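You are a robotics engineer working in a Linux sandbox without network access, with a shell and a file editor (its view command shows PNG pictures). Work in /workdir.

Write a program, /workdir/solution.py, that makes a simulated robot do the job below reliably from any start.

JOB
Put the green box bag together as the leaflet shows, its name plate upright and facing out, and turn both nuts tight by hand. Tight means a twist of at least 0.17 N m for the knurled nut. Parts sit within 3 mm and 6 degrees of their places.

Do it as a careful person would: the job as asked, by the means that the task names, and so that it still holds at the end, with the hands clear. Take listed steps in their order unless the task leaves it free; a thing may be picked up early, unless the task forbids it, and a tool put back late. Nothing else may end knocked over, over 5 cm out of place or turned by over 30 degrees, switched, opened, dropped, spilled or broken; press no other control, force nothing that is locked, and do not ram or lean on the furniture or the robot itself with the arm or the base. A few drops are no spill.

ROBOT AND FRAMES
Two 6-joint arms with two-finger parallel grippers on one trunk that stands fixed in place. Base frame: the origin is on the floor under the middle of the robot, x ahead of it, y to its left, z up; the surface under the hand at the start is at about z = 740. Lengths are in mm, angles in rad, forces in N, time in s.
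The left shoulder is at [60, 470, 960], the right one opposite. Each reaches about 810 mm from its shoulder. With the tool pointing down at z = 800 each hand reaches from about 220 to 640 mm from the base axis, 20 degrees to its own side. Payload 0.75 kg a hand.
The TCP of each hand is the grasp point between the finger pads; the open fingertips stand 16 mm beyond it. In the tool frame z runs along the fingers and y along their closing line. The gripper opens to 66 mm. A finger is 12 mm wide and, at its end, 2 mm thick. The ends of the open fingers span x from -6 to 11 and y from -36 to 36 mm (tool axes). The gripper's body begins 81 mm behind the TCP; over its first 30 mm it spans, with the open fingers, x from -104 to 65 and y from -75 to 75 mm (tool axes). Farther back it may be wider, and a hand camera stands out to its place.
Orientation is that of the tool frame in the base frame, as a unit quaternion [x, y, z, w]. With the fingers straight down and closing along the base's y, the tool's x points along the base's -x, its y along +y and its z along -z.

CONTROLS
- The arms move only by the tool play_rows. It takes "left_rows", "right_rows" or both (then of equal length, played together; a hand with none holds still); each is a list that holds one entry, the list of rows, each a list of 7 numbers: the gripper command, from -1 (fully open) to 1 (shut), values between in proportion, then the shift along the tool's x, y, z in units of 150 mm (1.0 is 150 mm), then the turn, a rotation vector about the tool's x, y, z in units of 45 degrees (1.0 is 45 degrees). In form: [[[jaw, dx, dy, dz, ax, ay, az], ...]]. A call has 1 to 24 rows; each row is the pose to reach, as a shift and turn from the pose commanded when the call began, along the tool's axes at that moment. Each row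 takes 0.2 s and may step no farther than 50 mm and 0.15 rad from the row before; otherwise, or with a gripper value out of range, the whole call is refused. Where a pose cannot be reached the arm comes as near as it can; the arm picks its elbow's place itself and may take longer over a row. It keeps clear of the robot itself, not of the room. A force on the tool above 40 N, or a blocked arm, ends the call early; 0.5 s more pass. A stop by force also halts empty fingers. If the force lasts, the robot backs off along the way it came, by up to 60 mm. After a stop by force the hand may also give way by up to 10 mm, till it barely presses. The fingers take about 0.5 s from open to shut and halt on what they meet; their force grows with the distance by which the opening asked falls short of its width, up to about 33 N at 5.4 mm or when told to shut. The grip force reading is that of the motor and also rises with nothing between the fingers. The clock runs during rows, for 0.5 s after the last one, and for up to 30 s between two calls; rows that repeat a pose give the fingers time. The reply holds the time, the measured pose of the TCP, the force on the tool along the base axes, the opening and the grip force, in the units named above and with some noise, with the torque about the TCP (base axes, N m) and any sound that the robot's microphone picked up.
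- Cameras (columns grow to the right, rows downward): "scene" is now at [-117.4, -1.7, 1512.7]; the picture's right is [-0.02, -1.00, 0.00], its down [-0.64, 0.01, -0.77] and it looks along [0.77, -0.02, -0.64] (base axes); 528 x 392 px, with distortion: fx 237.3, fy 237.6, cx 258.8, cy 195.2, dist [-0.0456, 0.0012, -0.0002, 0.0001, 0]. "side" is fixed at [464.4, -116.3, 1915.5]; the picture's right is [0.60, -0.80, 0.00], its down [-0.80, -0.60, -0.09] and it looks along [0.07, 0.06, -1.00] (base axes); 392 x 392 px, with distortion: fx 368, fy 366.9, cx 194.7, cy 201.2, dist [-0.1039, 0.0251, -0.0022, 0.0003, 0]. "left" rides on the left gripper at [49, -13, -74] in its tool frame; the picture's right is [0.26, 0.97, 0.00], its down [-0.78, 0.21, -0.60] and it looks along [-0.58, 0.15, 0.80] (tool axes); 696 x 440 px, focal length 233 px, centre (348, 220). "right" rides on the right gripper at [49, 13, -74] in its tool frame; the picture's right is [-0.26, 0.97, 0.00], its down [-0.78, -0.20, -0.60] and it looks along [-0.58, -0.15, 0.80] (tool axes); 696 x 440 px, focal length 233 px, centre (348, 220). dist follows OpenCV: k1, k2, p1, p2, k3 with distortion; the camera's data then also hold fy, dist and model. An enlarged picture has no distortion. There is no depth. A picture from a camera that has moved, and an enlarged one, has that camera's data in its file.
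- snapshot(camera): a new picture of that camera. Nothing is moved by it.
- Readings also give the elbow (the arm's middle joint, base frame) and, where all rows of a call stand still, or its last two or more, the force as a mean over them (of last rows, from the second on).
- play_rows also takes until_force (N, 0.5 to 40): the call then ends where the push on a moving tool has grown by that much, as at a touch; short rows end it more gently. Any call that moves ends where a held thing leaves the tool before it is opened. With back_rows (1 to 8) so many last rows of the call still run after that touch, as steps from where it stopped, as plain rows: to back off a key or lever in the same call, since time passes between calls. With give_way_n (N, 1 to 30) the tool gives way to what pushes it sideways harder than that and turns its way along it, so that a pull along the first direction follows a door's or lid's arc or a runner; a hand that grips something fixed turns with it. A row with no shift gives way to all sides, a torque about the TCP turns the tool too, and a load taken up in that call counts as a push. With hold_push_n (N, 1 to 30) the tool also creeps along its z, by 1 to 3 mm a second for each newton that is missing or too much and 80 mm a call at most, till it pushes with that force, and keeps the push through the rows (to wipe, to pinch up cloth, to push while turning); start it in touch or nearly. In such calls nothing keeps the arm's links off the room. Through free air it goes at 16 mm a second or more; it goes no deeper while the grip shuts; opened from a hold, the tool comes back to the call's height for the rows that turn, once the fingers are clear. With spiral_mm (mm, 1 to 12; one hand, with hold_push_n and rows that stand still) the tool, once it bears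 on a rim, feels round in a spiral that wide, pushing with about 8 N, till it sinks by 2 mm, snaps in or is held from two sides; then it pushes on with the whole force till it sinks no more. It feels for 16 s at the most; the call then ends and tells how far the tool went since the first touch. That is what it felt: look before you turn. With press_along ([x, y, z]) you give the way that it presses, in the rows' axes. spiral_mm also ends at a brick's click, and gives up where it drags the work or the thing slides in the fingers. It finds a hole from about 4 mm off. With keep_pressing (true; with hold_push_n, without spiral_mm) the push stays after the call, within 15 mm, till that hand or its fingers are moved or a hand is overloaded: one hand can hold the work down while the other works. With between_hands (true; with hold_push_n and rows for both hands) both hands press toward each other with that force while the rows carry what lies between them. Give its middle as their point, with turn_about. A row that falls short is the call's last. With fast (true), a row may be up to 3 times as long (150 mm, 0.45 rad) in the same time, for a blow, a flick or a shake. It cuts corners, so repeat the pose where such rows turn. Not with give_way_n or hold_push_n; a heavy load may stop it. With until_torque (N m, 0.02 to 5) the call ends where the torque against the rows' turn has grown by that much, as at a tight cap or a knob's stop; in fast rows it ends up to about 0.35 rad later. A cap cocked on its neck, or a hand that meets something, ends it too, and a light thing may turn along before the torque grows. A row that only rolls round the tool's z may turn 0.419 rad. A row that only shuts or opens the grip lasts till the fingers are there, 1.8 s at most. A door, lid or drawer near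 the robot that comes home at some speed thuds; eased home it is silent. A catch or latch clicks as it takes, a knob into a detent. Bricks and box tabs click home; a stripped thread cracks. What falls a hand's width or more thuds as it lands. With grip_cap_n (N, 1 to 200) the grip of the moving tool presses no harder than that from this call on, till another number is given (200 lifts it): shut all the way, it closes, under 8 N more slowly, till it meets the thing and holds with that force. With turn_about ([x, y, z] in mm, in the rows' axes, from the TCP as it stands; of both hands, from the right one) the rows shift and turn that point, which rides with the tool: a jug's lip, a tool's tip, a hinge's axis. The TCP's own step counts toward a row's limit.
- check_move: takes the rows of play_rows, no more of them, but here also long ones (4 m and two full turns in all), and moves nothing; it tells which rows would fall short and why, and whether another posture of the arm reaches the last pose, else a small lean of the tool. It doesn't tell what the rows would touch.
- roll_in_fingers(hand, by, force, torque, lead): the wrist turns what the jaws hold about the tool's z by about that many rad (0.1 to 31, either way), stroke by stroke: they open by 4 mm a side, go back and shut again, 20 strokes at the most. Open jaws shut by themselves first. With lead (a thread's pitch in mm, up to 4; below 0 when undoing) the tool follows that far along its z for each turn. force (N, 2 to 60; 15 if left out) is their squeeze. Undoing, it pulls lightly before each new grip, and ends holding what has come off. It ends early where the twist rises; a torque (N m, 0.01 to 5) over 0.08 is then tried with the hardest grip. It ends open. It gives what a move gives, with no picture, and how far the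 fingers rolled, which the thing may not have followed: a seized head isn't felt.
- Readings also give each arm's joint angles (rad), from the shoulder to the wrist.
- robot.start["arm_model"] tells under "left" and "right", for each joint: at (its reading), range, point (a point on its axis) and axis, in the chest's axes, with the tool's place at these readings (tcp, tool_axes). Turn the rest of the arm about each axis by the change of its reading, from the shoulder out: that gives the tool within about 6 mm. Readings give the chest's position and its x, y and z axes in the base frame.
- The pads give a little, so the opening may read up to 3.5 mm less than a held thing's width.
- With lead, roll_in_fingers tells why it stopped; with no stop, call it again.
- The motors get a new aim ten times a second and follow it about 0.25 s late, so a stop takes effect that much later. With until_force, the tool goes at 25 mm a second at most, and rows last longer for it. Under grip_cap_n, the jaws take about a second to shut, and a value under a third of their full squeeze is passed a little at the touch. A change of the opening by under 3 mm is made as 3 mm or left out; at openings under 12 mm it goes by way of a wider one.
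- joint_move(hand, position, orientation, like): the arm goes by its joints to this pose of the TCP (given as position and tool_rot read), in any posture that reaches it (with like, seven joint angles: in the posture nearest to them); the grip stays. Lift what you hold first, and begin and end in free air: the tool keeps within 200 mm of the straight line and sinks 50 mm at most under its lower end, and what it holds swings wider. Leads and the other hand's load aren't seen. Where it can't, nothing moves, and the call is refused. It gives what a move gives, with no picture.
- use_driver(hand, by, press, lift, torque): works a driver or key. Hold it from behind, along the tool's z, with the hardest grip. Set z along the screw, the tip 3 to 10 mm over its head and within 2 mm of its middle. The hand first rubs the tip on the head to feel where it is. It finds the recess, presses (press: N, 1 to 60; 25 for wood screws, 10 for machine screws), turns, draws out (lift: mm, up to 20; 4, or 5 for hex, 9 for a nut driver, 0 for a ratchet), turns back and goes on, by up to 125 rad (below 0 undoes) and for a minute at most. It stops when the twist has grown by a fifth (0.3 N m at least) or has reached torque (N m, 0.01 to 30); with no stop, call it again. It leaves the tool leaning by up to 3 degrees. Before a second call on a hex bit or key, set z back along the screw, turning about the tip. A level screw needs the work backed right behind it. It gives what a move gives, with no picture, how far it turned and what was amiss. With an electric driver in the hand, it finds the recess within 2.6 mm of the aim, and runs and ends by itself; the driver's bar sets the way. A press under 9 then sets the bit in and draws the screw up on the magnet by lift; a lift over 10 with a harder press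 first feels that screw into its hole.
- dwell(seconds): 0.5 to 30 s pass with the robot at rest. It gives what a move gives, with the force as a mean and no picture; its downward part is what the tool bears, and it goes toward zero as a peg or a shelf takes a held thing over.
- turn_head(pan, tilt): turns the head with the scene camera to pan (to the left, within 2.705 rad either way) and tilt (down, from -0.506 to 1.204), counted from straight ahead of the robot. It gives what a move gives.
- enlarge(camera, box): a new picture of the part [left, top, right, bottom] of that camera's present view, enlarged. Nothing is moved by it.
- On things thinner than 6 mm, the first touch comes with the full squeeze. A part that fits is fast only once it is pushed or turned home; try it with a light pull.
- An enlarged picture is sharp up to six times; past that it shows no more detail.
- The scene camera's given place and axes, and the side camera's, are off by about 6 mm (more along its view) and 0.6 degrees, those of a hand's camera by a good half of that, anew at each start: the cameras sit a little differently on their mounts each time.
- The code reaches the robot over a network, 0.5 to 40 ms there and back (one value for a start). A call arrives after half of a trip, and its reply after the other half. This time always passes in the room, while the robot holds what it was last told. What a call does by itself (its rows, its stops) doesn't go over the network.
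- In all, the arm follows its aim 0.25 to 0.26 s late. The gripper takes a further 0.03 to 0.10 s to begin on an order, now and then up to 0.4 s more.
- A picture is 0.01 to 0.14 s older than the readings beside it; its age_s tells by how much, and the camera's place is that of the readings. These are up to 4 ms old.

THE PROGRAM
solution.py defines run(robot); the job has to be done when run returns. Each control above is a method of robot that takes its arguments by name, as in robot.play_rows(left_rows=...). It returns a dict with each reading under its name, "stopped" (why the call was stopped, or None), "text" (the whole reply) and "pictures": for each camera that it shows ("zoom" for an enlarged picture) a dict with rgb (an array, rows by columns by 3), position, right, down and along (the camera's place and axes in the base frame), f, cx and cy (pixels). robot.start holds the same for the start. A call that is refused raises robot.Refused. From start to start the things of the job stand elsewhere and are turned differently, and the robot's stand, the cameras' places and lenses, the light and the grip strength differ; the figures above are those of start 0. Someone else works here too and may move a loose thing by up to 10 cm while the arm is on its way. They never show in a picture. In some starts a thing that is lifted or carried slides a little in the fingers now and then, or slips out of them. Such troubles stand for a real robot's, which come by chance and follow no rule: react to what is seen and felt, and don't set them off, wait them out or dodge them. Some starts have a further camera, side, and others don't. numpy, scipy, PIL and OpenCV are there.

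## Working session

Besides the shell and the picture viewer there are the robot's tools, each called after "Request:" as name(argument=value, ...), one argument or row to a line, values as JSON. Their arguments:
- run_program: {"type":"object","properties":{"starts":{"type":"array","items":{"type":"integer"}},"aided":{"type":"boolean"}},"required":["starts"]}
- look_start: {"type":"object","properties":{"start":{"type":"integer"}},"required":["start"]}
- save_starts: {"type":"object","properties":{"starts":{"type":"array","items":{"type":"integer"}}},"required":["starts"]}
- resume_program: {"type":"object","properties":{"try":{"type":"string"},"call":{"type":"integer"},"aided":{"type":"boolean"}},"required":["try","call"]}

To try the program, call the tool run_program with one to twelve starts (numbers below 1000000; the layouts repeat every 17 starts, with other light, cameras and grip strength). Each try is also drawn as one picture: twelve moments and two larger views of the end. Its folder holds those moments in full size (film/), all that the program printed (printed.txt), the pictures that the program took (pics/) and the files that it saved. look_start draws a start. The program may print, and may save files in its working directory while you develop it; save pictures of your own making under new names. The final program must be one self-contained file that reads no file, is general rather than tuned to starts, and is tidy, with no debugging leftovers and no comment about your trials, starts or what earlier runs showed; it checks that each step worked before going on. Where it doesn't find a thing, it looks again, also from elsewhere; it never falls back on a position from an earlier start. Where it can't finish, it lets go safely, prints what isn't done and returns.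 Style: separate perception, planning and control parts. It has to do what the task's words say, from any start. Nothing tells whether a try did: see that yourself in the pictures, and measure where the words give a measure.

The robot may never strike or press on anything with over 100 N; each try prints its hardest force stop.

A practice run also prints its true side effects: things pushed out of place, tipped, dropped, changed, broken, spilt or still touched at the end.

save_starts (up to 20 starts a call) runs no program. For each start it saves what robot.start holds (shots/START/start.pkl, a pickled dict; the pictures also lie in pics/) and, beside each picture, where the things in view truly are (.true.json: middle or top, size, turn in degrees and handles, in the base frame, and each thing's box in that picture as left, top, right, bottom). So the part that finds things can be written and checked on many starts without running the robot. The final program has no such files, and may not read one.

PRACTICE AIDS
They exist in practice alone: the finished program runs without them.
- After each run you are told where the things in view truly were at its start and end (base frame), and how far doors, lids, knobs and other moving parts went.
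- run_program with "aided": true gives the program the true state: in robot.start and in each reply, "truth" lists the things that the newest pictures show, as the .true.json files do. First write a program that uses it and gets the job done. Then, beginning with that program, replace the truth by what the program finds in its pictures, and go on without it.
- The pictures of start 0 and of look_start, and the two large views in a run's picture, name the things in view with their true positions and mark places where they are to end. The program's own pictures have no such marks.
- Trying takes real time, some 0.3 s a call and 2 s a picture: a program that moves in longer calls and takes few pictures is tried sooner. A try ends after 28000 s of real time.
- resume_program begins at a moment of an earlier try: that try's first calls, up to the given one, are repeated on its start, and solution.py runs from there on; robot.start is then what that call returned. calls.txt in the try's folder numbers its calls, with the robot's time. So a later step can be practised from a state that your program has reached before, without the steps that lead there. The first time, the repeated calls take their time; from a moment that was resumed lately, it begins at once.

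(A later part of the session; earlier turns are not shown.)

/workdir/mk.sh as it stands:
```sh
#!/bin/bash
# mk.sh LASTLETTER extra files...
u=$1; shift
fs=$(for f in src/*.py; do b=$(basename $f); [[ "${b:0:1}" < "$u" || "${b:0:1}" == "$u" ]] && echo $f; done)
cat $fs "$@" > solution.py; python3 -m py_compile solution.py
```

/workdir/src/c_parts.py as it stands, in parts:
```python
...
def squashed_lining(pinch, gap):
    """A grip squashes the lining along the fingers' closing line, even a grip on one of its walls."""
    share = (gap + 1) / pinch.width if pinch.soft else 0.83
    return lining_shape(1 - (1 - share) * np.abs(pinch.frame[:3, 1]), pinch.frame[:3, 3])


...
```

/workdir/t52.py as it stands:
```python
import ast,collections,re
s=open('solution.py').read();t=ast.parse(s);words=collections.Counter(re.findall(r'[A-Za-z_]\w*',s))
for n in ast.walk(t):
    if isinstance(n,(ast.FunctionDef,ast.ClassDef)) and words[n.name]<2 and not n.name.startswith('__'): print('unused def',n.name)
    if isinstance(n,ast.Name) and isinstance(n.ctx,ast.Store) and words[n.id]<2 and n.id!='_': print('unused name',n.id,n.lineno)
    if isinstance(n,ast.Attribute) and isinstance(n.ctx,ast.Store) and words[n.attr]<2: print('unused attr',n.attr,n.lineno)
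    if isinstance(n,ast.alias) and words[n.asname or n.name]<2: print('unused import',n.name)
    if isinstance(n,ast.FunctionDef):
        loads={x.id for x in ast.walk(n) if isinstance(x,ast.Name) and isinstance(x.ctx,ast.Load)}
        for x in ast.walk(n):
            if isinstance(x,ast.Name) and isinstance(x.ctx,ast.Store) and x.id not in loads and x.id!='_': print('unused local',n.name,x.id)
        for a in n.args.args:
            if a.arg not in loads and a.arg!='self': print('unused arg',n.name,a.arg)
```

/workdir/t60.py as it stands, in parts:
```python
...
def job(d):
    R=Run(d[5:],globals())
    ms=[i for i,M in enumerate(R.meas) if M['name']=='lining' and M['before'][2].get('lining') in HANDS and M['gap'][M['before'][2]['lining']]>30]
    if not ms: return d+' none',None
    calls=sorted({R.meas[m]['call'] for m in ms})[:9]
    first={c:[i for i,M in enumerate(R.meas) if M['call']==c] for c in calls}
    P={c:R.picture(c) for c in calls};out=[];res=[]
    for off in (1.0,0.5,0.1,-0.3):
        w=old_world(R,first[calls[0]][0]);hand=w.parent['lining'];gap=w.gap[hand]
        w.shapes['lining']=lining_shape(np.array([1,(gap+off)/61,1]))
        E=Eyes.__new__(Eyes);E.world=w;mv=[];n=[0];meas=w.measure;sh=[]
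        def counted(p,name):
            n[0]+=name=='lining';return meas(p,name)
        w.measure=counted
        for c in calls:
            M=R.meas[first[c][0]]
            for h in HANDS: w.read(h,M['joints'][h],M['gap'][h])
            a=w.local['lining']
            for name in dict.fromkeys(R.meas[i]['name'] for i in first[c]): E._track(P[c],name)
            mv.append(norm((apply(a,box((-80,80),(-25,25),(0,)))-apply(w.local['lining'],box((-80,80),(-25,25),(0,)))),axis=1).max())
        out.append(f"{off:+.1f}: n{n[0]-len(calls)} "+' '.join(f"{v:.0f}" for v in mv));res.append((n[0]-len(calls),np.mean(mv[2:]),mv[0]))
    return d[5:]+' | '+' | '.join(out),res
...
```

```bash
cd /workdir && sed -i 's/,axis=1).max())/).max())/' t60.py && time python3 t60.py 2>&1 | tail -40
```

```text
056_start402 | +1.0: n0 1 0 0 0 0 0 0 | +0.5: n0 1 1 0 0 0 0 0 | +0.1: n0 1 1 0 0 0 0 0 | -0.3: n0 2 1 0 0 0 0 0
056_start500 | +1.0: n1 3 1 0 0 2 1 0 0 0 | +0.5: n0 2 2 0 0 0 0 0 0 0 | +0.1: n0 2 2 0 0 0 0 0 0 0 | -0.3: n0 2 1 0 0 0 0 0 0 0
056_start501 | +1.0: n0 2 2 0 0 0 0 0 | +0.5: n0 1 1 0 0 0 0 0 | +0.1: n0 2 1 0 0 0 0 0 | -0.3: n0 2 0 0 0 0 0 0
056_start502 | +1.0: n0 1 0 0 0 1 0 0 0 0 | +0.5: n1 1 0 0 0 1 0 0 0 4 | +0.1: n0 2 0 0 0 1 0 0 0 0 | -0.3: n0 3 1 0 0 1 0 0 0 0
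056_start503 | +1.0: n0 1 0 0 0 1 0 0 0 0 | +0.5: n0 1 0 0 0 1 0 0 0 0 | +0.1: n0 2 0 0 0 0 0 0 0 0 | -0.3: n0 3 1 0 0 0 0 0 0 0
056_start504 | +1.0: n0 3 1 0 0 1 0 0 0 0 | +0.5: n0 1 0 0 0 1 0 0 0 0 | +0.1: n0 2 0 0 0 0 0 0 0 0 | -0.3: n0 3 0 0 0 0 0 0 0 0
056_start505 | +1.0: n0 3 3 1 0 0 0 0 | +0.5: n0 1 2 1 0 0 0 0 | +0.1: n0 1 1 1 0 0 0 0 | -0.3: n0 2 1 1 0 0 0 0
056_start506 | +1.0: n0 2 0 0 0 0 0 0 | +0.5: n0 2 1 0 0 0 0 0 | +0.1: n0 1 1 0 0 0 0 0 | -0.3: n0 2 0 0 0 0 0 0
056_start507 | +1.0: n5 2 1 8 7 7 7 7 1 0 | +0.5: n1 1 1 8 2 0 0 0 0 0 | +0.1: n1 1 1 8 1 0 0 0 0 0 | -0.3: n1 1 1 8 2 0 0 0 0 0
runs/056_start508 none
056_start509 | +1.0: n0 2 1 0 0 0 0 0 0 0 | +0.5: n0 1 1 0 0 0 0 0 0 0 | +0.1: n0 2 1 0 0 0 0 0 0 0 | -0.3: n0 2 0 0 0 0 0 0 0 0
056_start510 | +1.0: n1 3 3 1 0 0 0 0 0 8 | +0.5: n1 2 2 1 0 0 0 0 0 7 | +0.1: n1 2 1 1 0 0 0 0 0 6 | -0.3: n1 3 1 0 0 0 0 0 0 5
058_start511 | +1.0: n0 2 0 0 0 0 0 0 | +0.5: n0 2 0 0 0 0 0 0 | +0.1: n0 3 0 0 0 0 0 0 | -0.3: n0 4 1 0 0 0 0 0
058_start512 | +1.0: n2 1 1 0 0 0 0 0 | +0.5: n2 1 1 0 0 0 0 0 | +0.1: n4 2 1 0 0 0 0 0 | -0.3: n4 3 0 0 0 0 0 0
058_start513 | +1.0: n1 2 1 4 1 0 0 0 0 0 | +0.5: n1 1 1 4 1 0 0 0 0 0 | +0.1: n1 1 1 4 1 0 0 0 0 0 | -0.3: n1 2 1 4 0 0 0 0 0 0
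058_start514 | +1.0: n0 1 1 0 0 0 0 0 0 0 | +0.5: n1 2 1 0 0 4 1 0 0 0 | +0.1: n1 2 0 0 0 4 1 0 0 0 | -0.3: n2 2 0 0 0 0 0 0 0 0
058_start515 | +1.0: n1 2 0 0 0 1 0 4 2 0 | +0.5: n1 1 1 0 0 1 0 5 3 0 | +0.1: n1 1 1 0 0 1 0 4 2 0 | -0.3: n1 2 0 0 0 0 0 4 1 0
058_start516 | +1.0: n0 2 2 0 0 0 0 0 0 0 | +0.5: n0 1 1 0 0 0 0 0 0 0 | +0.1: n0 1 1 0 0 0 0 0 0 0 | -0.3: n0 2 1 0 0 0 0 0 0 0
058_start517 | +1.0: n0 1 2 0 0 0 0 0 0 0 | +0.5: n0 1 2 0 0 0 0 0 0 0 | +0.1: n0 2 2 0 0 0 0 0 0 0 | -0.3: n0 2 1 0 0 0 0 0 0 0
058_start518 | +1.0: n0 1 1 1 0 0 0 0 0 0 | +0.5: n0 1 1 1 0 0 0 0 0 0 | +0.1: n0 1 0 0 0 0 0 0 0 0 | -0.3: n0 2 0 0 0 0 0 0 0 0
058_start519 | +1.0: n1 1 0 2 0 1 0 0 0 4 | +0.5: n0 1 1 2 0 1 0 0 0 0 | +0.1: n1 2 0 2 0 1 0 0 0 5 | -0.3: n0 3 1 2 0 1 0 0 0 0
058_start521 | +1.0: n0 1 0 0 0 0 0 0 | +0.5: n0 1 1 0 0 0 0 0 | +0.1: n0 1 1 0 0 0 0 0 | -0.3: n0 2 1 0 0 0 0 0
058_start525 | +1.0: n0 2 1 0 0 0 0 0 0 0 | +0.5: n0 1 1 0 0 0 0 0 0 0 | +0.1: n0 1 1 0 0 0 0 0 0 0 | -0.3: n0 2 1 0 0 0 0 0 0 0
058_start527 | +1.0: n0 2 1 0 0 0 0 0 0 0 | +0.5: n0 1 1 0 0 0 0 0 0 0 | +0.1: n0 2 1 0 0 0 0 0 0 0 | -0.3: n0 3 1 0 0 0 0 0 0 0
060_start611 | +1.0: n1 3 2 0 0 0 0 0 8 0 | +0.5: n1 2 1 0 0 0 0 0 8 0 | +0.1: n1 2 1 0 0 0 0 0 8 0 | -0.3: n1 2 1 0 0 0 0 0 7 0
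061_start611 | +1.0: n1 4 2 0 0 0 0 7 2 0 | +0.5: n1 3 1 0 0 0 0 7 1 0 | +0.1: n1 2 1 0 0 0 0 7 1 1 | -0.3: n1 2 1 0 0 0 0 7 1 1
061_start612 | +1.0: n0 1 1 1 0 0 0 0 0 0 | +0.5: n0 1 1 0 0 0 0 0 0 0 | +0.1: n0 2 1 0 0 0 0 0 0 0 | -0.3: n0 3 1 0 0 0 0 0 0 0
061_start613 | +1.0: n1 2 1 0 0 1 0 0 17 1 | +0.5: n1 2 0 0 0 1 0 0 16 0 | +0.1: n1 2 0 0 0 1 0 0 16 0 | -0.3: n1 3 1 0 0 1 0 0 16 1
061_start614 | +1.0: n1 1 0 0 0 0 0 0 0 3 | +0.5: n1 2 1 0 0 0 0 0 0 4 | +0.1: n1 2 0 0 0 0 0 4 1 0 | -0.3: n0 3 0 0 0 0 0 1 0 0
061_start615 | +1.0: n0 3 1 0 0 0 0 0 0 0 | +0.5: n0 2 1 0 0 0 0 0 0 0 | +0.1: n0 2 1 0 0 0 0 0 0 0 | -0.3: n0 2 0 0 0 0 0 0 0 0
061_start616 | +1.0: n0 1 2 1 0 0 0 0 0 0 | +0.5: n0 2 2 1 0 0 0 0 0 0 | +0.1: n0 3 2 1 0 0 0 0 0 0 | -0.3: n0 2 1 0 0 0 0 0 0 0
[[0.53 0.65 1.82]
 [0.4  0.52 1.37]
 [0.47 0.5  1.72]
 [0.43 0.42 2.4 ]]
real	3m46.636s
user	7m21.958s
sys	0m1.986s
```

```bash
cd /workdir && sed -i 's/share = (gap + 1) \/ pinch.width/share = (gap + 0.4) \/ pinch.width/' src/c_parts.py; awk '/^take.*lining/{f=1} f{print; n++} n>95{exit}' runs/061_start613/log.txt | grep -v " bag " | cut -c1-150; grep -n "def lead_in" -A22 src/*.py
```

```text
src/j_plans.py:96:def lead_in(name, turned, corner):
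src/j_plans.py-97-    """Poses of a part, as against its seat, that bring it in. A snug part dips one lower corner in on a slant, until
src/j_plans.py-98-    that lies against the wall, and comes upright as it sinks; so it finds its way from 2 mm off."""
src/j_plans.py-99-    fit, half = fit_of(name), kind_of(name).shape.high
src/j_plans.py-100-    toward, snug = fit.snug * np.array([*corner, 0]), fit.snug.sum()
src/j_plans.py-101-    drop = 5.5 if snug == 2 else 6.5
src/j_plans.py-102-    tilt = np.array([-toward[1] * drop / (2 * half[1]), toward[0] * drop / (2 * half[0]), 0])
src/j_plans.py-103-    stages = [(-3.1, -3, 1), (2.1, 7.5, 1)] + [(2.0, 12.5, 0.9)] * int(snug == 2) + [(0.5, drop * snug + 9, 0)]
src/j_plans.py-104-    return [pose(toward * (half + aside) + (0, fit.bias, fit.entry - depth), turn(share * tilt))
src/j_plans.py-105-            @ pose(-toward * half) @ turned for aside, depth, share in stages[:None if snug else 2]]
src/j_plans.py-106-
src/j_plans.py-107-
src/j_plans.py-108-class Carry:
src/j_plans.py-109-    """A hand, its grip, and where the part is to go: a pose over the table, or a turn in its seat. before: the
src/j_plans.py-110-    carry that has to come first."""
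src/j_plans.py-111-
src/j_plans.py-112-    def __init__(self, cost=np.inf, hand=None, grip=None, goal=None, before=None):
src/j_plans.py-113-        self.cost, self.hand, self.grip, self.goal, self.before = cost, hand, grip, goal, before
src/j_plans.py-114-
src/j_plans.py-115-    def __lt__(self, rival):
src/j_plans.py-116-        return self.cost < rival.cost
src/j_plans.py-117-
src/j_plans.py-118-    def first(self):
```

```bash
cd /workdir && grep -n "take.*lining" runs/061_start613/log.txt; n=$(grep -n "take.*lining" runs/061_start613/log.txt | cut -d: -f1 | tail -1); sed -n "$((n-3)),$((n+110))p" runs/061_start613/log.txt | grep -v " bag " | cut -c1-150
```

```text
135: take c125-140 1s lining left lean 25 gap 50.0 off [-7.8  -1.89  2.38  1.48 -0.71  0.64]
   m104 c136 left f316 lining 0.94 0.0 0.0 -0.1 -0.1 0.1 0.0
   m105 c140 left f233 lining 0.66 -0.6 0.7 -0.9 -0.3 0.0 0.1
   m106 c140 left f233 lining 0.87 3.2 -1.9 -5.1 -1.6 -0.3 0.0
 take c125-140 1s lining left lean 25 gap 50.0 off [-7.8  -1.89  2.38  1.48 -0.71  0.64]
== _seating c140-140 0s left lean 25 pinch [ 0.  0. 86.] w61 cost 2.0 goal [0. 0. 0. slip 7.4 1.8
   m110 c142 scene f1372 lining 0.78 -3.0 -3.3 1.3 -0.9 0.1 0.3
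   m111 c142 scene f1372 lining 0.79 -2.9 -3.2 1.7 -1.1 -0.2 0.5
   m112 c142 scene f1372 lining 0.81 -2.9 -3.2 1.7 -1.1 -0.3 0.5
   m113 c143 left f261 lining 0.84 0.2 0.1 -0.2 -0.0 -0.0 -0.1
 settle c143-149 0s True miss [0.34 1.49] sag [ 5. 17. 18. -5.  1.  2.]
   m117 c150 scene f1372 lining 0.76 -1.4 -1.1 0.8 -0.3 0.3 0.2
   m118 c150 scene f1372 lining 0.76 -1.8 -1.1 1.3 -0.6 0.5 0.3
   m119 c150 scene f1372 lining 0.82 -2.3 1.7 4.1 2.0 1.0 -0.0
   m121 c151 left f263 lining 0.82 -0.2 0.0 -0.0 -0.1 0.2 -0.0
 settle c151-152 0s True miss [0.58 0.52] sag [ 5. 18. 16. -4.  3.  2.]
   m125 c153 scene f1372 lining 0.75 -0.4 -0.2 0.1 -0.0 0.1 0.1
   m126 c153 scene f1372 lining 0.76 -0.6 -0.2 0.3 -0.2 0.1 0.3
   m127 c153 scene f1372 lining 0.82 -1.0 2.5 3.0 2.5 0.6 -0.0
   m129 c154 left f265 lining 0.82 -0.1 0.0 -0.0 -0.0 0.1 0.0
 _sinks_to c154-155 0s True [1.55 1.51] Fz -0.3
 _sinks_to c155-156 0s True [3.12 1.36] Fz 0.7
 _sinks_to c156-157 0s False [5.16 5.84] Fz 0.1
 _engage c143-157 2s False height 80.5
   m133 c159 scene f1374 lining 0.78 -11.4 -1.2 0.7 -0.4 6.7 1.5
   m134 c159 scene f1374 lining 0.74 -11.9 -0.7 1.9 -0.5 7.0 1.5
   m135 c159 scene f1374 lining 0.81 -12.3 1.6 4.6 2.1 8.2 0.4
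   m136 c160 left f265 lining 0.86 -0.9 0.1 -0.1 0.1 0.9 -0.7
 settle c160-169 0s True miss [0.7  0.34] sag [ 5. 21. 14. -4.  4. -0.]
   m140 c170 scene f1372 lining 0.77 -1.4 -0.9 1.1 -0.1 0.3 0.1
   m141 c170 scene f1372 lining 0.77 -2.0 -0.5 1.9 -0.3 0.7 -0.2
   m142 c170 scene f1372 lining 0.83 -2.2 1.9 3.9 2.4 0.9 -0.3
   m144 c171 left f279 lining 0.84 -0.1 0.1 0.1 0.0 0.2 -0.0
 settle c171-172 0s True miss [0.47 1.1 ] sag [ 6. 18. 17. -4.  2. -0.]
   m148 c173 scene f1372 lining 0.78 -0.3 0.0 0.2 0.0 0.1 0.0
   m149 c173 scene f1372 lining 0.77 -1.0 0.3 0.6 0.1 0.5 -0.2
   m150 c173 scene f1372 lining 0.83 -1.1 2.6 2.6 2.6 0.5 -0.2
   m152 c174 left f280 lining 0.84 -0.1 0.0 0.0 -0.0 0.1 -0.0
 _sinks_to c174-175 0s True [1.01 2.11] Fz -0.3
 _sinks_to c175-176 0s False [3.23 6.13] Fz -0.2
 _engage c160-176 2s False height 93.3
   m156 c178 scene f1372 lining 0.78 -1.3 0.4 0.4 0.2 0.8 -0.0
   m157 c178 scene f1372 lining 0.77 -1.4 0.6 0.7 0.2 0.9 -0.1
   m158 c178 scene f1372 lining 0.82 -1.5 2.6 2.9 2.7 1.1 -0.1
   m159 c179 left f279 lining 0.84 0.6 0.1 -0.2 0.0 -0.1 -0.0
 settle c179-187 0s True miss [0.7  0.23] sag [ 4. 17. 17.  2. -2. -6.]
   m163 c188 scene f1372 lining 0.77 -0.9 -0.7 0.7 -0.2 0.1 0.0
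   m164 c188 scene f1372 lining 0.78 -1.2 -0.6 1.2 -0.3 0.1 -0.1
   m165 c188 scene f1372 lining 0.83 -1.3 1.7 3.1 2.3 0.3 -0.1
   m167 c189 left f280 lining 0.83 0.0 0.1 -0.0 0.0 0.1 0.0
 settle c189-199 0s False miss [1.2  1.38] sag [ 6. 21. 14. -4.  3.  0.]
   m171 c200 scene f1374 lining 0.77 -0.4 -0.2 0.4 -0.1 0.0 0.0
   m172 c200 scene f1374 lining 0.77 -0.7 -0.1 0.8 -0.2 0.2 -0.1
   m173 c200 scene f1374 lining 0.83 -0.7 2.4 2.9 2.5 0.2 -0.0
   m175 c201 left f281 lining 0.83 -0.0 0.0 -0.0 0.0 0.1 0.0
 settle c201-209 0s True miss [0.79 0.65] sag [ 6. 19. 16. -2.  3.  1.]
   m179 c210 scene f1373 lining 0.77 -0.2 -0.0 0.0 -0.0 -0.0 0.0
   m180 c210 scene f1373 lining 0.77 -0.3 -0.0 0.1 -0.1 -0.1 0.0
   m181 c210 scene f1373 lining 0.83 -0.4 2.3 2.1 2.6 0.1 -0.1
   m183 c211 left f281 lining 0.84 -0.0 0.0 -0.0 0.0 0.0 0.0
 settle c211-214 0s True miss [0.65 0.43] sag [ 6. 19. 16. -4.  2. -0.]
   m187 c215 scene f1373 lining 0.77 -0.1 -0.0 0.1 -0.0 0.0 0.0
   m188 c215 scene f1373 lining 0.77 -0.1 0.0 0.3 -0.0 0.1 0.0
   m189 c215 scene f1373 lining 0.83 -0.2 2.4 2.3 2.7 0.1 -0.0
   m191 c216 left f282 lining 0.82 -0.0 0.0 -0.0 0.0 0.0 0.0
 _sinks_to c216-217 0s True [1.01 0.45] Fz -0.4
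 _sinks_to c217-218 0s True [3.29 3.26] Fz -0.6
 _sinks_to c218-219 0s True [2.91 2.67] Fz -0.9
   m193 c220 scene f1372 lining 0.69 0.0 0.7 0.3 0.4 -0.3 -0.3
   m194 c220 scene f1372 lining 0.84 -0.7 9.3 0.9 6.7 0.1 -0.4
   m195 c221 left f280 lining 0.81 1.7 -0.2 -1.5 -0.3 -0.4 0.4
 _engage c179-221 5s True height 78.1
 _sinks_to c221-222 0s True [2.28 3.9 ] Fz -1.7
```

```bash
cd /workdir && sed -i 's/share = (gap + 0.4) \/ pinch.width/share = (gap + 0.3) \/ pinch.width/' src/c_parts.py && grep -n "share = (gap" src/c_parts.py && cat src/m_job.py
```

```text
56:    share = (gap + 0.3) / pinch.width if pinch.soft else 0.83


# =============================================================================
# The job: finding things
# =============================================================================

VIEWS = (((300, 230, 1040), -35), ((420, 300, 1020), -85), ((330, 90, 1020), 10))


class Finder:
    """Looks for things with all the cameras."""

    def __init__(self, world, eyes, hands):
        self.world, self.eyes, self.hands = world, eyes, hands

    def look_round(self, wanted=None):
        """Looks at the table from above with each free hand, until a wanted thing is found; returns the pictures."""
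        pictures = []
        for hand in (hand for hand in self.hands.values() if not hand.part):
            side = SIDE[hand.name]
            for place, yaw in VIEWS:
                if not (wanted and self.world.knows(wanted)):
                    hand.arm.travel(pose(np.multiply(place, (1, side, 1)), pointing_down(side * yaw * DEG, 10 * DEG)))
                    pictures.append(self.eyes.look_about(hand.name))
            hand.park()
        return pictures

    def _add_view(self, pictures, point, radius, height):
        """Adds a hand camera's picture of what lies round a point, from a side that the pictures don't have yet."""
        sights = []
        for picture in pictures:
            with self.world.as_in(picture):
                sights.append(unit(self.world.place(picture.camera)[:3, 3] - point))
        hand, tool = viewing_pose(self.world, point, radius, height, sights)
        if hand:
            self.hands[hand].arm.travel(tool)
            room = np.vstack([circle(*point[:2], z, radius) for z in (TABLE, point[2] + 20)])
            pictures.append(self.eyes.picture(hand, room))
            self.hands[hand].park()

    def _overviews(self, name):
        """Pictures of where a part may have fallen, and then of the whole table."""
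        near = np.r_[np.clip(apply(self.world.last_place[name], kind_of(name).shape.middle)[:2], *WORK_AREA), TABLE]
        pictures = [self.eyes.picture("scene", circle(*near, 170), 0)]
        for _ in range(2):
            self._add_view(pictures, near, 140, 210)
        yield pictures
        yield self.eyes.table_pictures() + self.look_round()

    def _search(self, name):
        """Takes close looks at the spots where a part seems to be, until it is made out."""
        shape = kind_of(name).shape
        radius = norm(shape.high - shape.low) / 2
        for overview in self._overviews(name):
            spots = self.eyes.likely_spots(name, overview)
            close = [[self.eyes.picture("scene", circle(*spot, radius), 15)] for spot in spots]
            for count, least in ((3, 0.78), (4, 0.7)):
                for spot, pictures in zip(spots, close):
                    for _ in range(count - len(pictures)):
                        self._add_view(pictures, spot, radius + 12, 55 + 1.3 * radius)
                    if self.eyes.identify(name, pictures, least):
                        return

    def height_in_bag(self, name):
        """How far above its seat a part is; None if it isn't there. The lining shows well only from close by."""
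        seated = apply(self.world.place("bag") @ SEATS[name], kind_of(name).shape.cloud)
        pictures = [self.eyes.picture("scene", np.vstack([self.eyes.outline(["bag"]), seated]), 12)]
        if name == "lining":
            self._add_view(pictures, apply(self.world.place("bag"), BAG_TOP * UP), 100, 110)
        return self.eyes.height_in_bag(name, pictures[-1])

    def _note_if_seated(self, name):
        """A part that is found over its seat may be part of the way in."""
        world = self.world
        offs = [inverse(seat_of(world, name) @ turned) @ world.place(name) for turned in ways_round(name)]
        off = min(offs, key=lambda one: abs(yaw_of(one)))
        engaged = fit_of(name).entry - off[2, 3] > (1 if name in NUTS else 5)
        if engaged and norm(off[:2, 3]) < 3 and max(tilt_of(off), abs(yaw_of(off)) / 3) < 6 * DEG:
            world.put(name, raised(SEATS[name], max(off[2, 3], 0)), spread(0.7, 1.5, 0.7, 0.5), "bag")

    def find(self, name):
        """Makes sure that a thing's place is known. A part that has fallen may have dropped into its seat."""
        world = self.world
        if world.knows(name):
            return
        has_seat = name in SEATS and all(host == "bag" or world.in_bag(host) for host in fit_of(name).hosts)
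        if name not in world.upset:
            self.look_round(name)
        elif has_seat and self.height_in_bag(name) is not None:
            world.upset.remove(name)
        if not world.knows(name):
            self._search(name)
            if not world.knows(name):
                raise Setback(f"the {name} isn't found")
            if has_seat:
                self._note_if_seated(name)


# =============================================================================
# The job: its steps
# =============================================================================

ATTEMPTS, SAME_SETBACKS = 16, 6


class Job:
    def __init__(self, robot):
        self.world = World(np.eye(4))
        self.link = Link(robot, self.world)
        self.link.call("turn_head", pan=0.0, tilt=0.8)
        scene = self.link.call("snapshot", camera="scene")["pictures"]["scene"]
        self.eyes = Eyes(self.link, self.world, dict(robot.start["pictures"], scene=scene))
        self.world.put("scene camera", self.eyes.whole["scene"].given, spread(6, 6, 0.6, 0.6))
        self.hands = {name: Hand(self.link, self.world, self.eyes, name) for name in HANDS}
        self.finder = Finder(self.world, self.eyes, self.hands)
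        self.failed_grips, self.insertions = [], 0

    def survey(self):
        for hand in self.hands.values():
            hand.arm.jump(HOME[hand.name])
        self.eyes.review_table()
        self.finder.look_round()

    def locate(self, name):
        """Brings the table up to date, and makes sure of the bag and of one part. Of two loose twins, the one on the
        left is the first."""
        world, twin = self.world, name.replace("1", "2")
        if not (self._holder_of(name) and world.knows("bag")):
            self.eyes.review_table()
        self.finder.find("bag")
        self.finder.find(name)
        if name != twin and all(world.knows(one) and world.parent[one] is None for one in (name, twin)):
            if world.place(name)[1, 3] < world.place(twin)[1, 3]:
                world.swap(name, twin)

    # --- moving things --------------------------------------------------------------------------------------

    def _holder_of(self, name):
        return next((hand for hand in self.hands.values() if hand.part == name), None)

    def _planner(self, name):
        return Planner(self.world, name, self.failed_grips)

    def _picks(self, planner):
        """The ways to have a part in hand: as it is held, or as it can be taken."""
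        hand = self._holder_of(planner.name)
        if not hand:
            return planner.picks(self.world.place(planner.name))
        hand.grip = hand.present_grip()
        return [Carry(0.0, hand.name, hand.grip)]

    def _take(self, name, carry):
        if not carry.hand:
            raise Setback(f"no way is found to move the {name}")
        hand = self.hands[carry.hand]
        if not hand.part:
            self.failed_grips.append((carry.hand, carry.grip))
            hand.take(name, carry.grip)
            self.failed_grips, self.insertions = [], 0
        return hand

    def _move(self, name, carry):
        hand = self._take(name, carry)
        hand.set_down(carry.goal)
        hand.park()

    def _work_free(self, planner):
        """For a part that no hand can take where it lies: shifts it with a fingertip, or else takes the bag away."""
        world, name = self.world, planner.name
        hand, tool, way = planner.push(world.place(name))
        if hand:
            return self.hands[hand].push(name, tool, way)
        hemmed_in = in_work_place(name, world.place(name)) and not self._bag_is_to_move()
        if hemmed_in and world.place(name)[2, 3] < TABLE + 40 and not world.in_bag("rim"):
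            mover = self._planner("bag")
            self._move("bag", mover.anywhere(self._picks(mover)))
        world.lose(name)
        raise Setback(f"no hand gets at the {name}")

    def _put_aside(self, name):
        """Moves a part to a free place; if it can be, to one from which it gets to its seat."""
        planner, saved = self._planner(name), self.world.snapshot()
        picks = self._picks(planner)
        if not picks:
            return self._work_free(planner)
        if self._bag_is_to_move():
            self.world.put("bag", WORK_PLACE, np.zeros(6))
        carry = planner.relay(picks)
        self.world.restore(saved)
        self._move(name, carry if carry.hand else planner.anywhere(picks))

    def _bag_is_to_move(self):
        """Once the rim is on, the bag has no wall left to take it by."""
        off = step_between(self.world.place("bag"), WORK_PLACE)
        return (norm(off[:3]) > 35 or norm(off[3:]) > 12 * DEG) and not self.world.in_bag("rim")

    def bring_bag(self):
        """Clears the work place, and sets the bag there."""
        world = self.world
        for _ in range(len(THINGS)):
            held = next((hand.part for hand in self.hands.values() if hand.part), None)
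            for name in {held or "bag", *world.upset}:
                self.locate(name)
            if not held and not self._bag_is_to_move():
                return
            in_the_way = [name for name in world.things()
                          if name in SEATS and not world.in_bag(name) and in_work_place(name, world.place(name))]
            name = held or (*in_the_way, "bag")[0]
            if name == "bag":
                planner = self._planner(name)
                picks = self._picks(planner)
                carry = planner.to_place(picks, WORK_PLACE)
                self._move(name, carry if carry.hand or not held else planner.anywhere(picks))
            else:
                self._put_aside(name)
        raise Setback("the bag doesn't get to the work place")

    def _seating(self, hand):
        """How the part that a hand holds can go to its seat, as it lies in the fingers now."""
        planner, (slid, swung), planned = self._planner(hand.part), hand.slip(), hand.grip
        carry = planner.seating(hand.name, hand.present_grip())
        if not carry.hand and slid < 6 and swung < 4 * DEG:
            carry = planner.seating(hand.name, planned)
        return carry if hand.holds(planned) and self.insertions < 3 else Carry()

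    def bring_in(self, name):
        """Takes a part and puts it in, if need be by way of other places on the table."""
        for _ in range(6):
            hand = self._holder_of(name)
            if not hand:
                carry = self._planner(name).to_seat(self.world.place(name))
                hand = self._take(name, carry) if carry.hand else None
            carry = self._seating(hand) if hand else Carry()
            if carry.hand:
                hand.grip, self.insertions = carry.grip, self.insertions + 1
                (ThreadStart if name in NUTS else Insertion)(hand, carry.goal).run()
                return hand
            self._put_aside(name)
            self.locate(name)
        raise Setback(f"the {name} can't be taken in a way that gets it to its place")

    def clear_hands(self):
        for hand in self.hands.values():
            hand.back_off()

    # --- the steps ------------------------------------------------------------------------------------------

    def check_seated(self, name, hand):
        """Makes sure that a part is down in its seat, and presses it there if it sticks."""
        world = self.world
        for presses in range(3):
            if presses:
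                hand.press_on(name, 12.0)
                hand.withdraw(name)
            hand.park()
            height = self.finder.height_in_bag(name)
            if height is None:
                world.lose(name)
                raise Setback(f"the {name} isn't seen in its place")
            if min(norm(step_between(SEATS[name] @ way, world.local[name])[3:]) for way in ways_round(name)) > 45 * DEG:
                break
            if height < 2.8:
                return
        world.attach(name, None)
        raise Setback(f"the {name} doesn't sit as it should")

    def _nearer_hand(self, name):
        return self.hands["left" if seat_of(self.world, name)[1, 3] > 0 else "right"]

    def _check_under(self, nut):
        """The parts that a nut goes on lie loose, and may have been jolted off since they were put on."""
        world, washer = self.world, nut.replace("nut", "washer")
        for name in ("handle", washer):
            if world.in_bag(name) and self.finder.height_in_bag(name) is None:
                world.lose(name)
        self.finder.find("handle")
        if not world.in_bag("handle"):
            raise Setback("the handle has come off its studs")
        if not world.in_bag(washer):
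            self.fit(washer)

    def fit(self, name):
        if name in NUTS and not (self._holder_of(name) or self.world.in_bag(name)):
            self.finder.find("bag")
            self._check_under(name)
        self.locate(name)
        if self._bag_is_to_move():
            self.bring_bag()
        hand = self._nearer_hand(name) if self.world.in_bag(name) else self.bring_in(name)
        if name in NUTS:
            NutTurning(hand, name).run_down()
            hand.park()
        else:
            self.check_seated(name, hand)

    def tighten(self, nut):
        """One hand turns the nut, while the other keeps the bag from turning along."""
        self.locate(nut)
        if not self.world.in_bag(nut):
            self.fit(nut)
        hand = self._nearer_hand(nut)
        helper, turning = self.hands[other(hand.name)], NutTurning(hand, nut)
        turning.come()
        helper.steady_bag(nut)
        turning.tighten()
        helper.arm.open_to(WIDEST)
        helper.withdraw("handle")
        self.clear_hands()

    def let_go(self):
        """Leaves nothing in the hands."""
        for hand in self.hands.values():
            if hand.part:
                planner = self._planner(hand.part)
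                self._move(hand.part, planner.anywhere(self._picks(planner)))

    def persist(self, step, *arguments):
        """Tries a step until it works, unless it keeps failing in the same way; tells whether it worked."""
        setbacks = []
        while len(setbacks) < ATTEMPTS and not any(setbacks.count(one) == SAME_SETBACKS for one in setbacks):
            try:
                if setbacks:
                    self.clear_hands()
                step(*arguments)
                return True
            except (Setback, ArithmeticError, LookupError, ValueError) as setback:
                print(f"Setback: {setback}")
                setbacks.append(str(setback))
        return False

    def run(self):
        steps = [("look over the table", self.survey), ("bring the bag within reach", self.bring_bag),
                 *((f"fit the {name}", self.fit, name) for name in SEATS),
                 *((f"tighten the {nut}", self.tighten, nut) for nut in NUTS)]
        while steps and self.persist(*steps[0][1:]):
            del steps[0]
        if steps:
            self.persist(self.let_go)
            self.persist(self.clear_hands)
            print("Not done: " + ", ".join(step[0] for step in steps))
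        else:
            print("Done: the bag is put together, and both nuts are tight")


def run(robot):
    Job(robot).run()
```

```bash
cd /workdir && sed -n 1,40p src/a_geometry.py; sed -n 1,45p src/c_parts.py; sed -n 105,265p src/c_parts.py
```

```text
"""Puts the green box bag together as its leaflet shows, and turns both nuts tight.

Models      the shapes of the parts, how they are held and where they sit; the arms and fingers
Perception  finds things by colour, measures them by their edges, and learns the arms' and cameras' errors
Planning    chooses hand, grip and way, by other places on the table where a part has to change hands or be righted
Control     moves the arms in spite of sag and friction, puts parts in by sight, turns the nuts by feel
The job     takes the steps in order, checks each, and tries anew after a setback
"""

from contextlib import contextmanager, suppress
from copy import copy
from functools import lru_cache
from itertools import islice

import cv2
import numpy as np
from scipy.spatial import ConvexHull
from scipy.spatial.transform import Rotation


class Setback(Exception):
    """A look, a plan or a move didn't work out."""


class Bump(Setback):
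    """An arm has met something that it didn't expect."""


# =============================================================================
# Geometry: poses are 4 x 4 matrices, lengths in mm, angles in rad
# =============================================================================

DEG = np.pi / 180
X, Y, UP = np.eye(3)


def turn(vector):
    return cv2.Rodrigues(np.asarray(vector, float))[0]




# =============================================================================
# Models: the parts. x runs along a part, -y is its front, and the origin is the middle of its underside
# =============================================================================

TABLE, WORK_AREA = 740.0, np.array([[195.0, -560.0], [790.0, 560.0]])
BAG_TOP, STUD_X, STUD_TOP = 105.0, 95.0, 134.0
BOTH = (1, -1)


def rib(inner, outer, ys, bottom, top, tip, taper):
    """One side of a groove; its top slopes away from the groove."""
    return np.vstack([box((inner, outer), ys, (bottom, top - taper)),
                      box((outer + np.sign(inner - outer) * tip, outer), ys, (top,))])


def walls(material, outside, cavity_x, cavity_y, floor):
    """An open box with the given outside, as five convex pieces."""
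    ends, sides = outside.copy(), outside.copy()
    ends[:, 0] = np.where(outside[:, 0] < 0, cavity_x, outside[:, 0])
    sides[:, 0] = np.sign(outside[:, 0]) * cavity_x
    sides[:, 1] = np.where(outside[:, 1] < 0, cavity_y, outside[:, 1])
    pieces = [mirrored(ends, x=s) for s in BOTH] + [mirrored(sides, y=s) for s in BOTH]
    return [(material, p) for p in pieces + [box((-cavity_x, cavity_x), (-cavity_y, cavity_y), (0, floor))]]


def stud_holes(z, radius):
    return [("hole", "brass", circle(s * STUD_X, 0, z, radius, 24), UP) for s in BOTH]


def bag_shape():
    pieces = walls("green", rounded_box((-110, 110), (-36, 36), (0, BAG_TOP), 4.9), 79.9, 31, 9)
    pieces.append(("brass", box((-29, 29), (-44, -36), (66.9, 70.4))))
    for s in BOTH:
        pieces += [("brass", lathe(s * STUD_X, 0, [(2.95, BAG_TOP), (2.95, STUD_TOP - 1), (2, STUD_TOP)], 24)),
                   ("brass", box((s * 25.6, s * 29), (-44, -36), (70.4, 102.7))),
                   ("brass", box((s * 21.6, s * 25.6), (-44, -41.3), (70.4, 99.8)))]
    return Shape(pieces, trust=lambda p: p[:, 2] > 12)


# Too little light gets this deep into the bag to show any edges.
SHADE = Shape([("black", box((-79, 79), (-30, 30), (10, 82)))], grain=50)




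def washer_shape():
    return Shape([("red", lathe(0, 0, [(11.5, 0), (12.5, 1), (12.5, 7), (11.5, 8)], 48))],
                 [("red", "red", circle(0, 0, 8, 4.2, 24), UP)], grain=1)


def nut_shape():
    dome = [(12.5 * np.cos(a), 12 + 10.8 * np.sin(a)) for a in np.linspace(0.15, 1.45, 9)]
    return Shape([("brass", lathe(0, 0, [(12.5, 0), (12.5, 12)] + dome, 48))],
                 [("brass", "brass", circle(0, 0, 0, 4.2, 24)[::-1], -UP)], grain=1)


HOLDER_SLOTS = {"divider 1": -101.0, "divider 2": -34.0, "mirror": 38.0, "plate": 106.0}


def holder_shape():
    clips = [("tan", box((x + k * apart - 5, x + k * apart + 5), (s * 3, s * 9), (6, top)))
             for x, apart, top in zip(HOLDER_SLOTS.values(), (17, 17, 20, 15), (24, 24, 24, 16))
             for k in BOTH for s in BOTH]
    return Shape([("tan", box((-135, 135), (-22, 22), (0, 6)))] + clips, trust=lambda p: np.abs(p[:, 1]) > 10)


def rest_shape():
    return Shape([("tan", box((s * 74, s * 86), (-50, 50), (0, 14))) for s in BOTH]
                 + [("tan", box((-74, 74), (-6, 6), (0, 4)))])


def leaflet_shape():
    """A card that leans back, and the two boldest drawings in its lowest row. Lines across it fill out its face."""
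    def on_card(outline, *depths):
        return apply(pose((0, 0, 3.5), rot_x(-29 * DEG)), np.array([(x, y, z) for x, z in outline for y in depths]))

    return Shape([("paper", on_card(((-212, 0), (212, 0), (212, 300), (-212, 300)), 0, 6)),
                  ("brass", on_card(((58, 16), (196, 16), (196, 70), (58, 70)), -0.5, 0)),
                  ("green", on_card(((-71, 56), (-71, 31), (8, 9), (19, 25), (19, 33)), -0.5, 0))],
                 [("paper", "paper", on_card(((-211, z), (211, z)), 0), -Y) for z in range(20, 300, 20)],
                 grain=10, trust=lambda p: (np.abs(p[:, 0]) < 200) & (p[:, 2] > 8) & (p[:, 2] < 70))


class Pinch:
    """Two opposite faces to hold a part by. point lies between the pads, which close along across and come in
    along inward; steady: good enough to fit the part with; soft: the faces give under a squeeze."""

    def __init__(self, point, across, width, inward=(0, 0, -1), cost=0.0, steady=True, soft=False):
        y, z = np.asarray(across, float), np.asarray(inward, float)
        self.frame = pose(point, np.c_[np.cross(y, z), y, z])
        self.width, self.cost, self.steady, self.soft = width, cost, steady, soft


class Kind:
    """A kind of part. alike: the poses in which it looks and fits the same. tumbles: the other ways it may lie.
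    A flat part has the same outline however it is flipped."""

    def __init__(self, shape, pinches=(), alike=(np.eye(4),), tumbles=(), is_round=False, is_flat=False):
        self.shape, self.pinches, self.alike, self.is_round, self.is_flat = shape, pinches, alike, is_round, is_flat
        self.flips = [np.eye(4)] + [half_turn(axis, shape.middle[2]) for axis in (Y, UP, X)]
        self.rests = [shift(z=-(shape.points @ axes[2]).min()) @ pose(axes=axes) for axes in (np.eye(3), *tumbles)]


def half_turn(axis, z=0.0):
    return shift(z=z) @ pose(axes=turn(np.pi * np.asarray(axis))) @ shift(z=-z)


def round_pinches(z, inward=-UP, **traits):
    return [Pinch((0, 0, z), rot_z(a) @ X, 25, rot_z(a) @ inward, **traits) for a in np.arange(12) * 15 * DEG]


def panel_pinches(width, thickness, height, top):
    """For a panel that has fallen: by its long edges, with the fingertips just level with its far face; and by its
    faces, from below or from a side."""
    return ([Pinch((0, 0, top), X, width, cost=4)]
            + [Pinch((0, s * (thickness / 2 - 4.4), z), X, width, s * Y, 4, z == top)
               for s in BOTH for z in (top, height / 2, height - top)]
            + [Pinch((s * (width / 2 - 9), 0, z), Y, thickness, -s * X, 4, False)
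               for s in BOTH for z in (top, height - top)])


def crown_pinches():
    """For the top of the handle's arch, from straight above or from aside."""
    return [Pinch((0, 0, 67), rot_x(a * DEG) @ Y, 13.7, rot_x(a * DEG) @ -UP, (a / 15) ** 2, a == 0)
            for a in range(-45, 46, 5)]


def leg_pinches(angle):
    """For a handle on its side: across the arch, this far up from a foot."""
    radii = [np.array([s * np.cos(angle), 0, np.sin(angle)]) for s in BOTH]
    return [Pinch(63 * radius + 3.3 * UP, radius, 13.7, s * Y, 4, False) for radius in radii for s in BOTH]


REVERSIBLE = (np.eye(4), half_turn(UP))
ON_FACE, ON_END, TOPSY = rot_x(90 * DEG), rot_y(90 * DEG), rot_x(180 * DEG)
KINDS = {
    "bag": Kind(bag_shape(), [Pinch((s * STUD_X, 0, 92), X, 30) for s in BOTH], tumbles=(ON_FACE, ON_FACE.T)),
    "lining": Kind(lining_shape(), [Pinch((0, 0, 86), Y, 61, soft=True), Pinch((0, 0, 12), Y, 61, UP, 1, False, True)]
                   + [Pinch((x, s * 29, z), Y, 3, cost=1 + abs(x) / 8, steady=False)
                      for s in BOTH for x, z in ((0, 78), (51, 85), (-51, 85))]
                   + [Pinch((s * 78, y, z), X, 3, cost=2 + abs(y) / 4, steady=False)
                      for s in BOTH for y, z in ((0, 78), (8, 84), (-8, 84))], REVERSIBLE, (ON_FACE, ON_END, TOPSY)),
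    "divider": Kind(divider_shape(), [Pinch((0, 0, 80), Y, 12)] + panel_pinches(54.2, 4.8, 90, 80), REVERSIBLE,
                    (ON_FACE, ON_END), is_flat=True),
    "mirror": Kind(mirror_shape(), [Pinch((0, 0, 78), Y, 4.9)] + panel_pinches(61.8, 4.9, 88, 78), REVERSIBLE,
                   (ON_FACE, ON_END), is_flat=True),
    "plate": Kind(plate_shape(), [Pinch((0, 0, 27), Y, 3.5)] + panel_pinches(50, 3.5, 32, 26),
                  tumbles=(ON_FACE, ON_FACE.T), is_flat=True),
    "rim": Kind(rim_shape(), [Pinch((x, s * 34.5, 5.5), Y, 19, cost=abs(x) / 12, steady=not x)
                              for s in BOTH for x in (0, 45, -45)]
                + [Pinch((s * 92.2, 0, 5.5), X, 39.5, cost=2, steady=False) for s in BOTH], REVERSIBLE, is_flat=True),
    "handle": Kind(handle_shape(), crown_pinches() + leg_pinches(20 * DEG) + leg_pinches(60 * DEG),
                   REVERSIBLE, (rot_x(96 * DEG),)),
    "washer": Kind(washer_shape(), round_pinches(6.5), REVERSIBLE, (ON_FACE,), is_round=True, is_flat=True),
    "nut": Kind(nut_shape(), round_pinches(10.5) + [pinch for z, inward in ((7, Y), (7, -Y), (5, UP))
                                                    for pinch in round_pinches(z, inward, cost=1, steady=False)],
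                REVERSIBLE, (rot_x(86 * DEG), rot_x(163 * DEG)), is_round=True),
    "holder": Kind(holder_shape()),
    "rest": Kind(rest_shape()),
    "leaflet": Kind(leaflet_shape()),
}

# What the two stands carry at first, and where.
STOCK = {"holder": {name: shift(x, 0, 6) for name, x in HOLDER_SLOTS.items()}, "rest": {"rim": shift(z=14)}}

# Where each part sits in the bag, in the leaflet's order.
SEATS = {
    "lining": shift(z=9),
    "divider 1": pose((-33.85, 0, 12), rot_z(90 * DEG)), "divider 2": pose((33.85, 0, 12), rot_z(90 * DEG)),
    "mirror": shift(z=12), "plate": shift(0, -38.6, 70.4), "rim": shift(z=105), "handle": shift(z=111),
    "washer 1": shift(-STUD_X, 0, 117), "washer 2": shift(STUD_X, 0, 117),
    "nut 1": shift(-STUD_X, 0, 125), "nut 2": shift(STUD_X, 0, 125),
}
THINGS = ("bag", *STOCK, *SEATS, "leaflet")
NUTS = ("nut 1", "nut 2")
THREAD_PITCH = 1.0


class Fit:
    """How a part goes in. entry: how far above its seat it begins to engage. hosts: what it slides into.
    snug: along which of its x and y it has next to no play. bias: where to aim beside the seat, along y.
    last: the way that it slides by itself, because the fingers don't fit into the bag beside it.
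    top: where to press if it sticks."""

    def __init__(self, entry, top, hosts=("bag",), snug=(0, 0), bias=0.0, last=0.0):
        self.entry, self.top, self.hosts = entry, top, hosts
        self.snug, self.bias, self.last = np.array([*snug, 0]), bias, last


FITS = {
    "lining": Fit(96, (0, 29, 96), snug=(1, 1), last=19),
    "divider": Fit(93, (0, 0, 90), ("lining",), (1, 0)),
    "mirror": Fit(90, (0, 0, 88), ("divider 1", "divider 2"), (1, 0)),
    "plate": Fit(32.3, (0, 0, 32), snug=(1, 0), bias=0.8, last=15),
    "rim": Fit(29, (0, 31, 6)), "handle": Fit(23, (0, 0, 73)), "washer": Fit(17, (0, 9, 8)), "nut": Fit(9, (0, 0, 23)),
}


def fit_of(name):
    return FITS[name.split()[0]]


def kind_of(name):
    return KINDS[name.split()[0]]
```

```bash
cd /workdir && ./mk.sh m && python3 t52.py; awk 'length>120' solution.py; grep -n -i "open(\|pickle\|truth\|debug\|devhook" solution.py; cp solution.py old/solution_final_e.py; rm -rf old/src_061; cp -r src old/src_061
```

```text
(no output)
```

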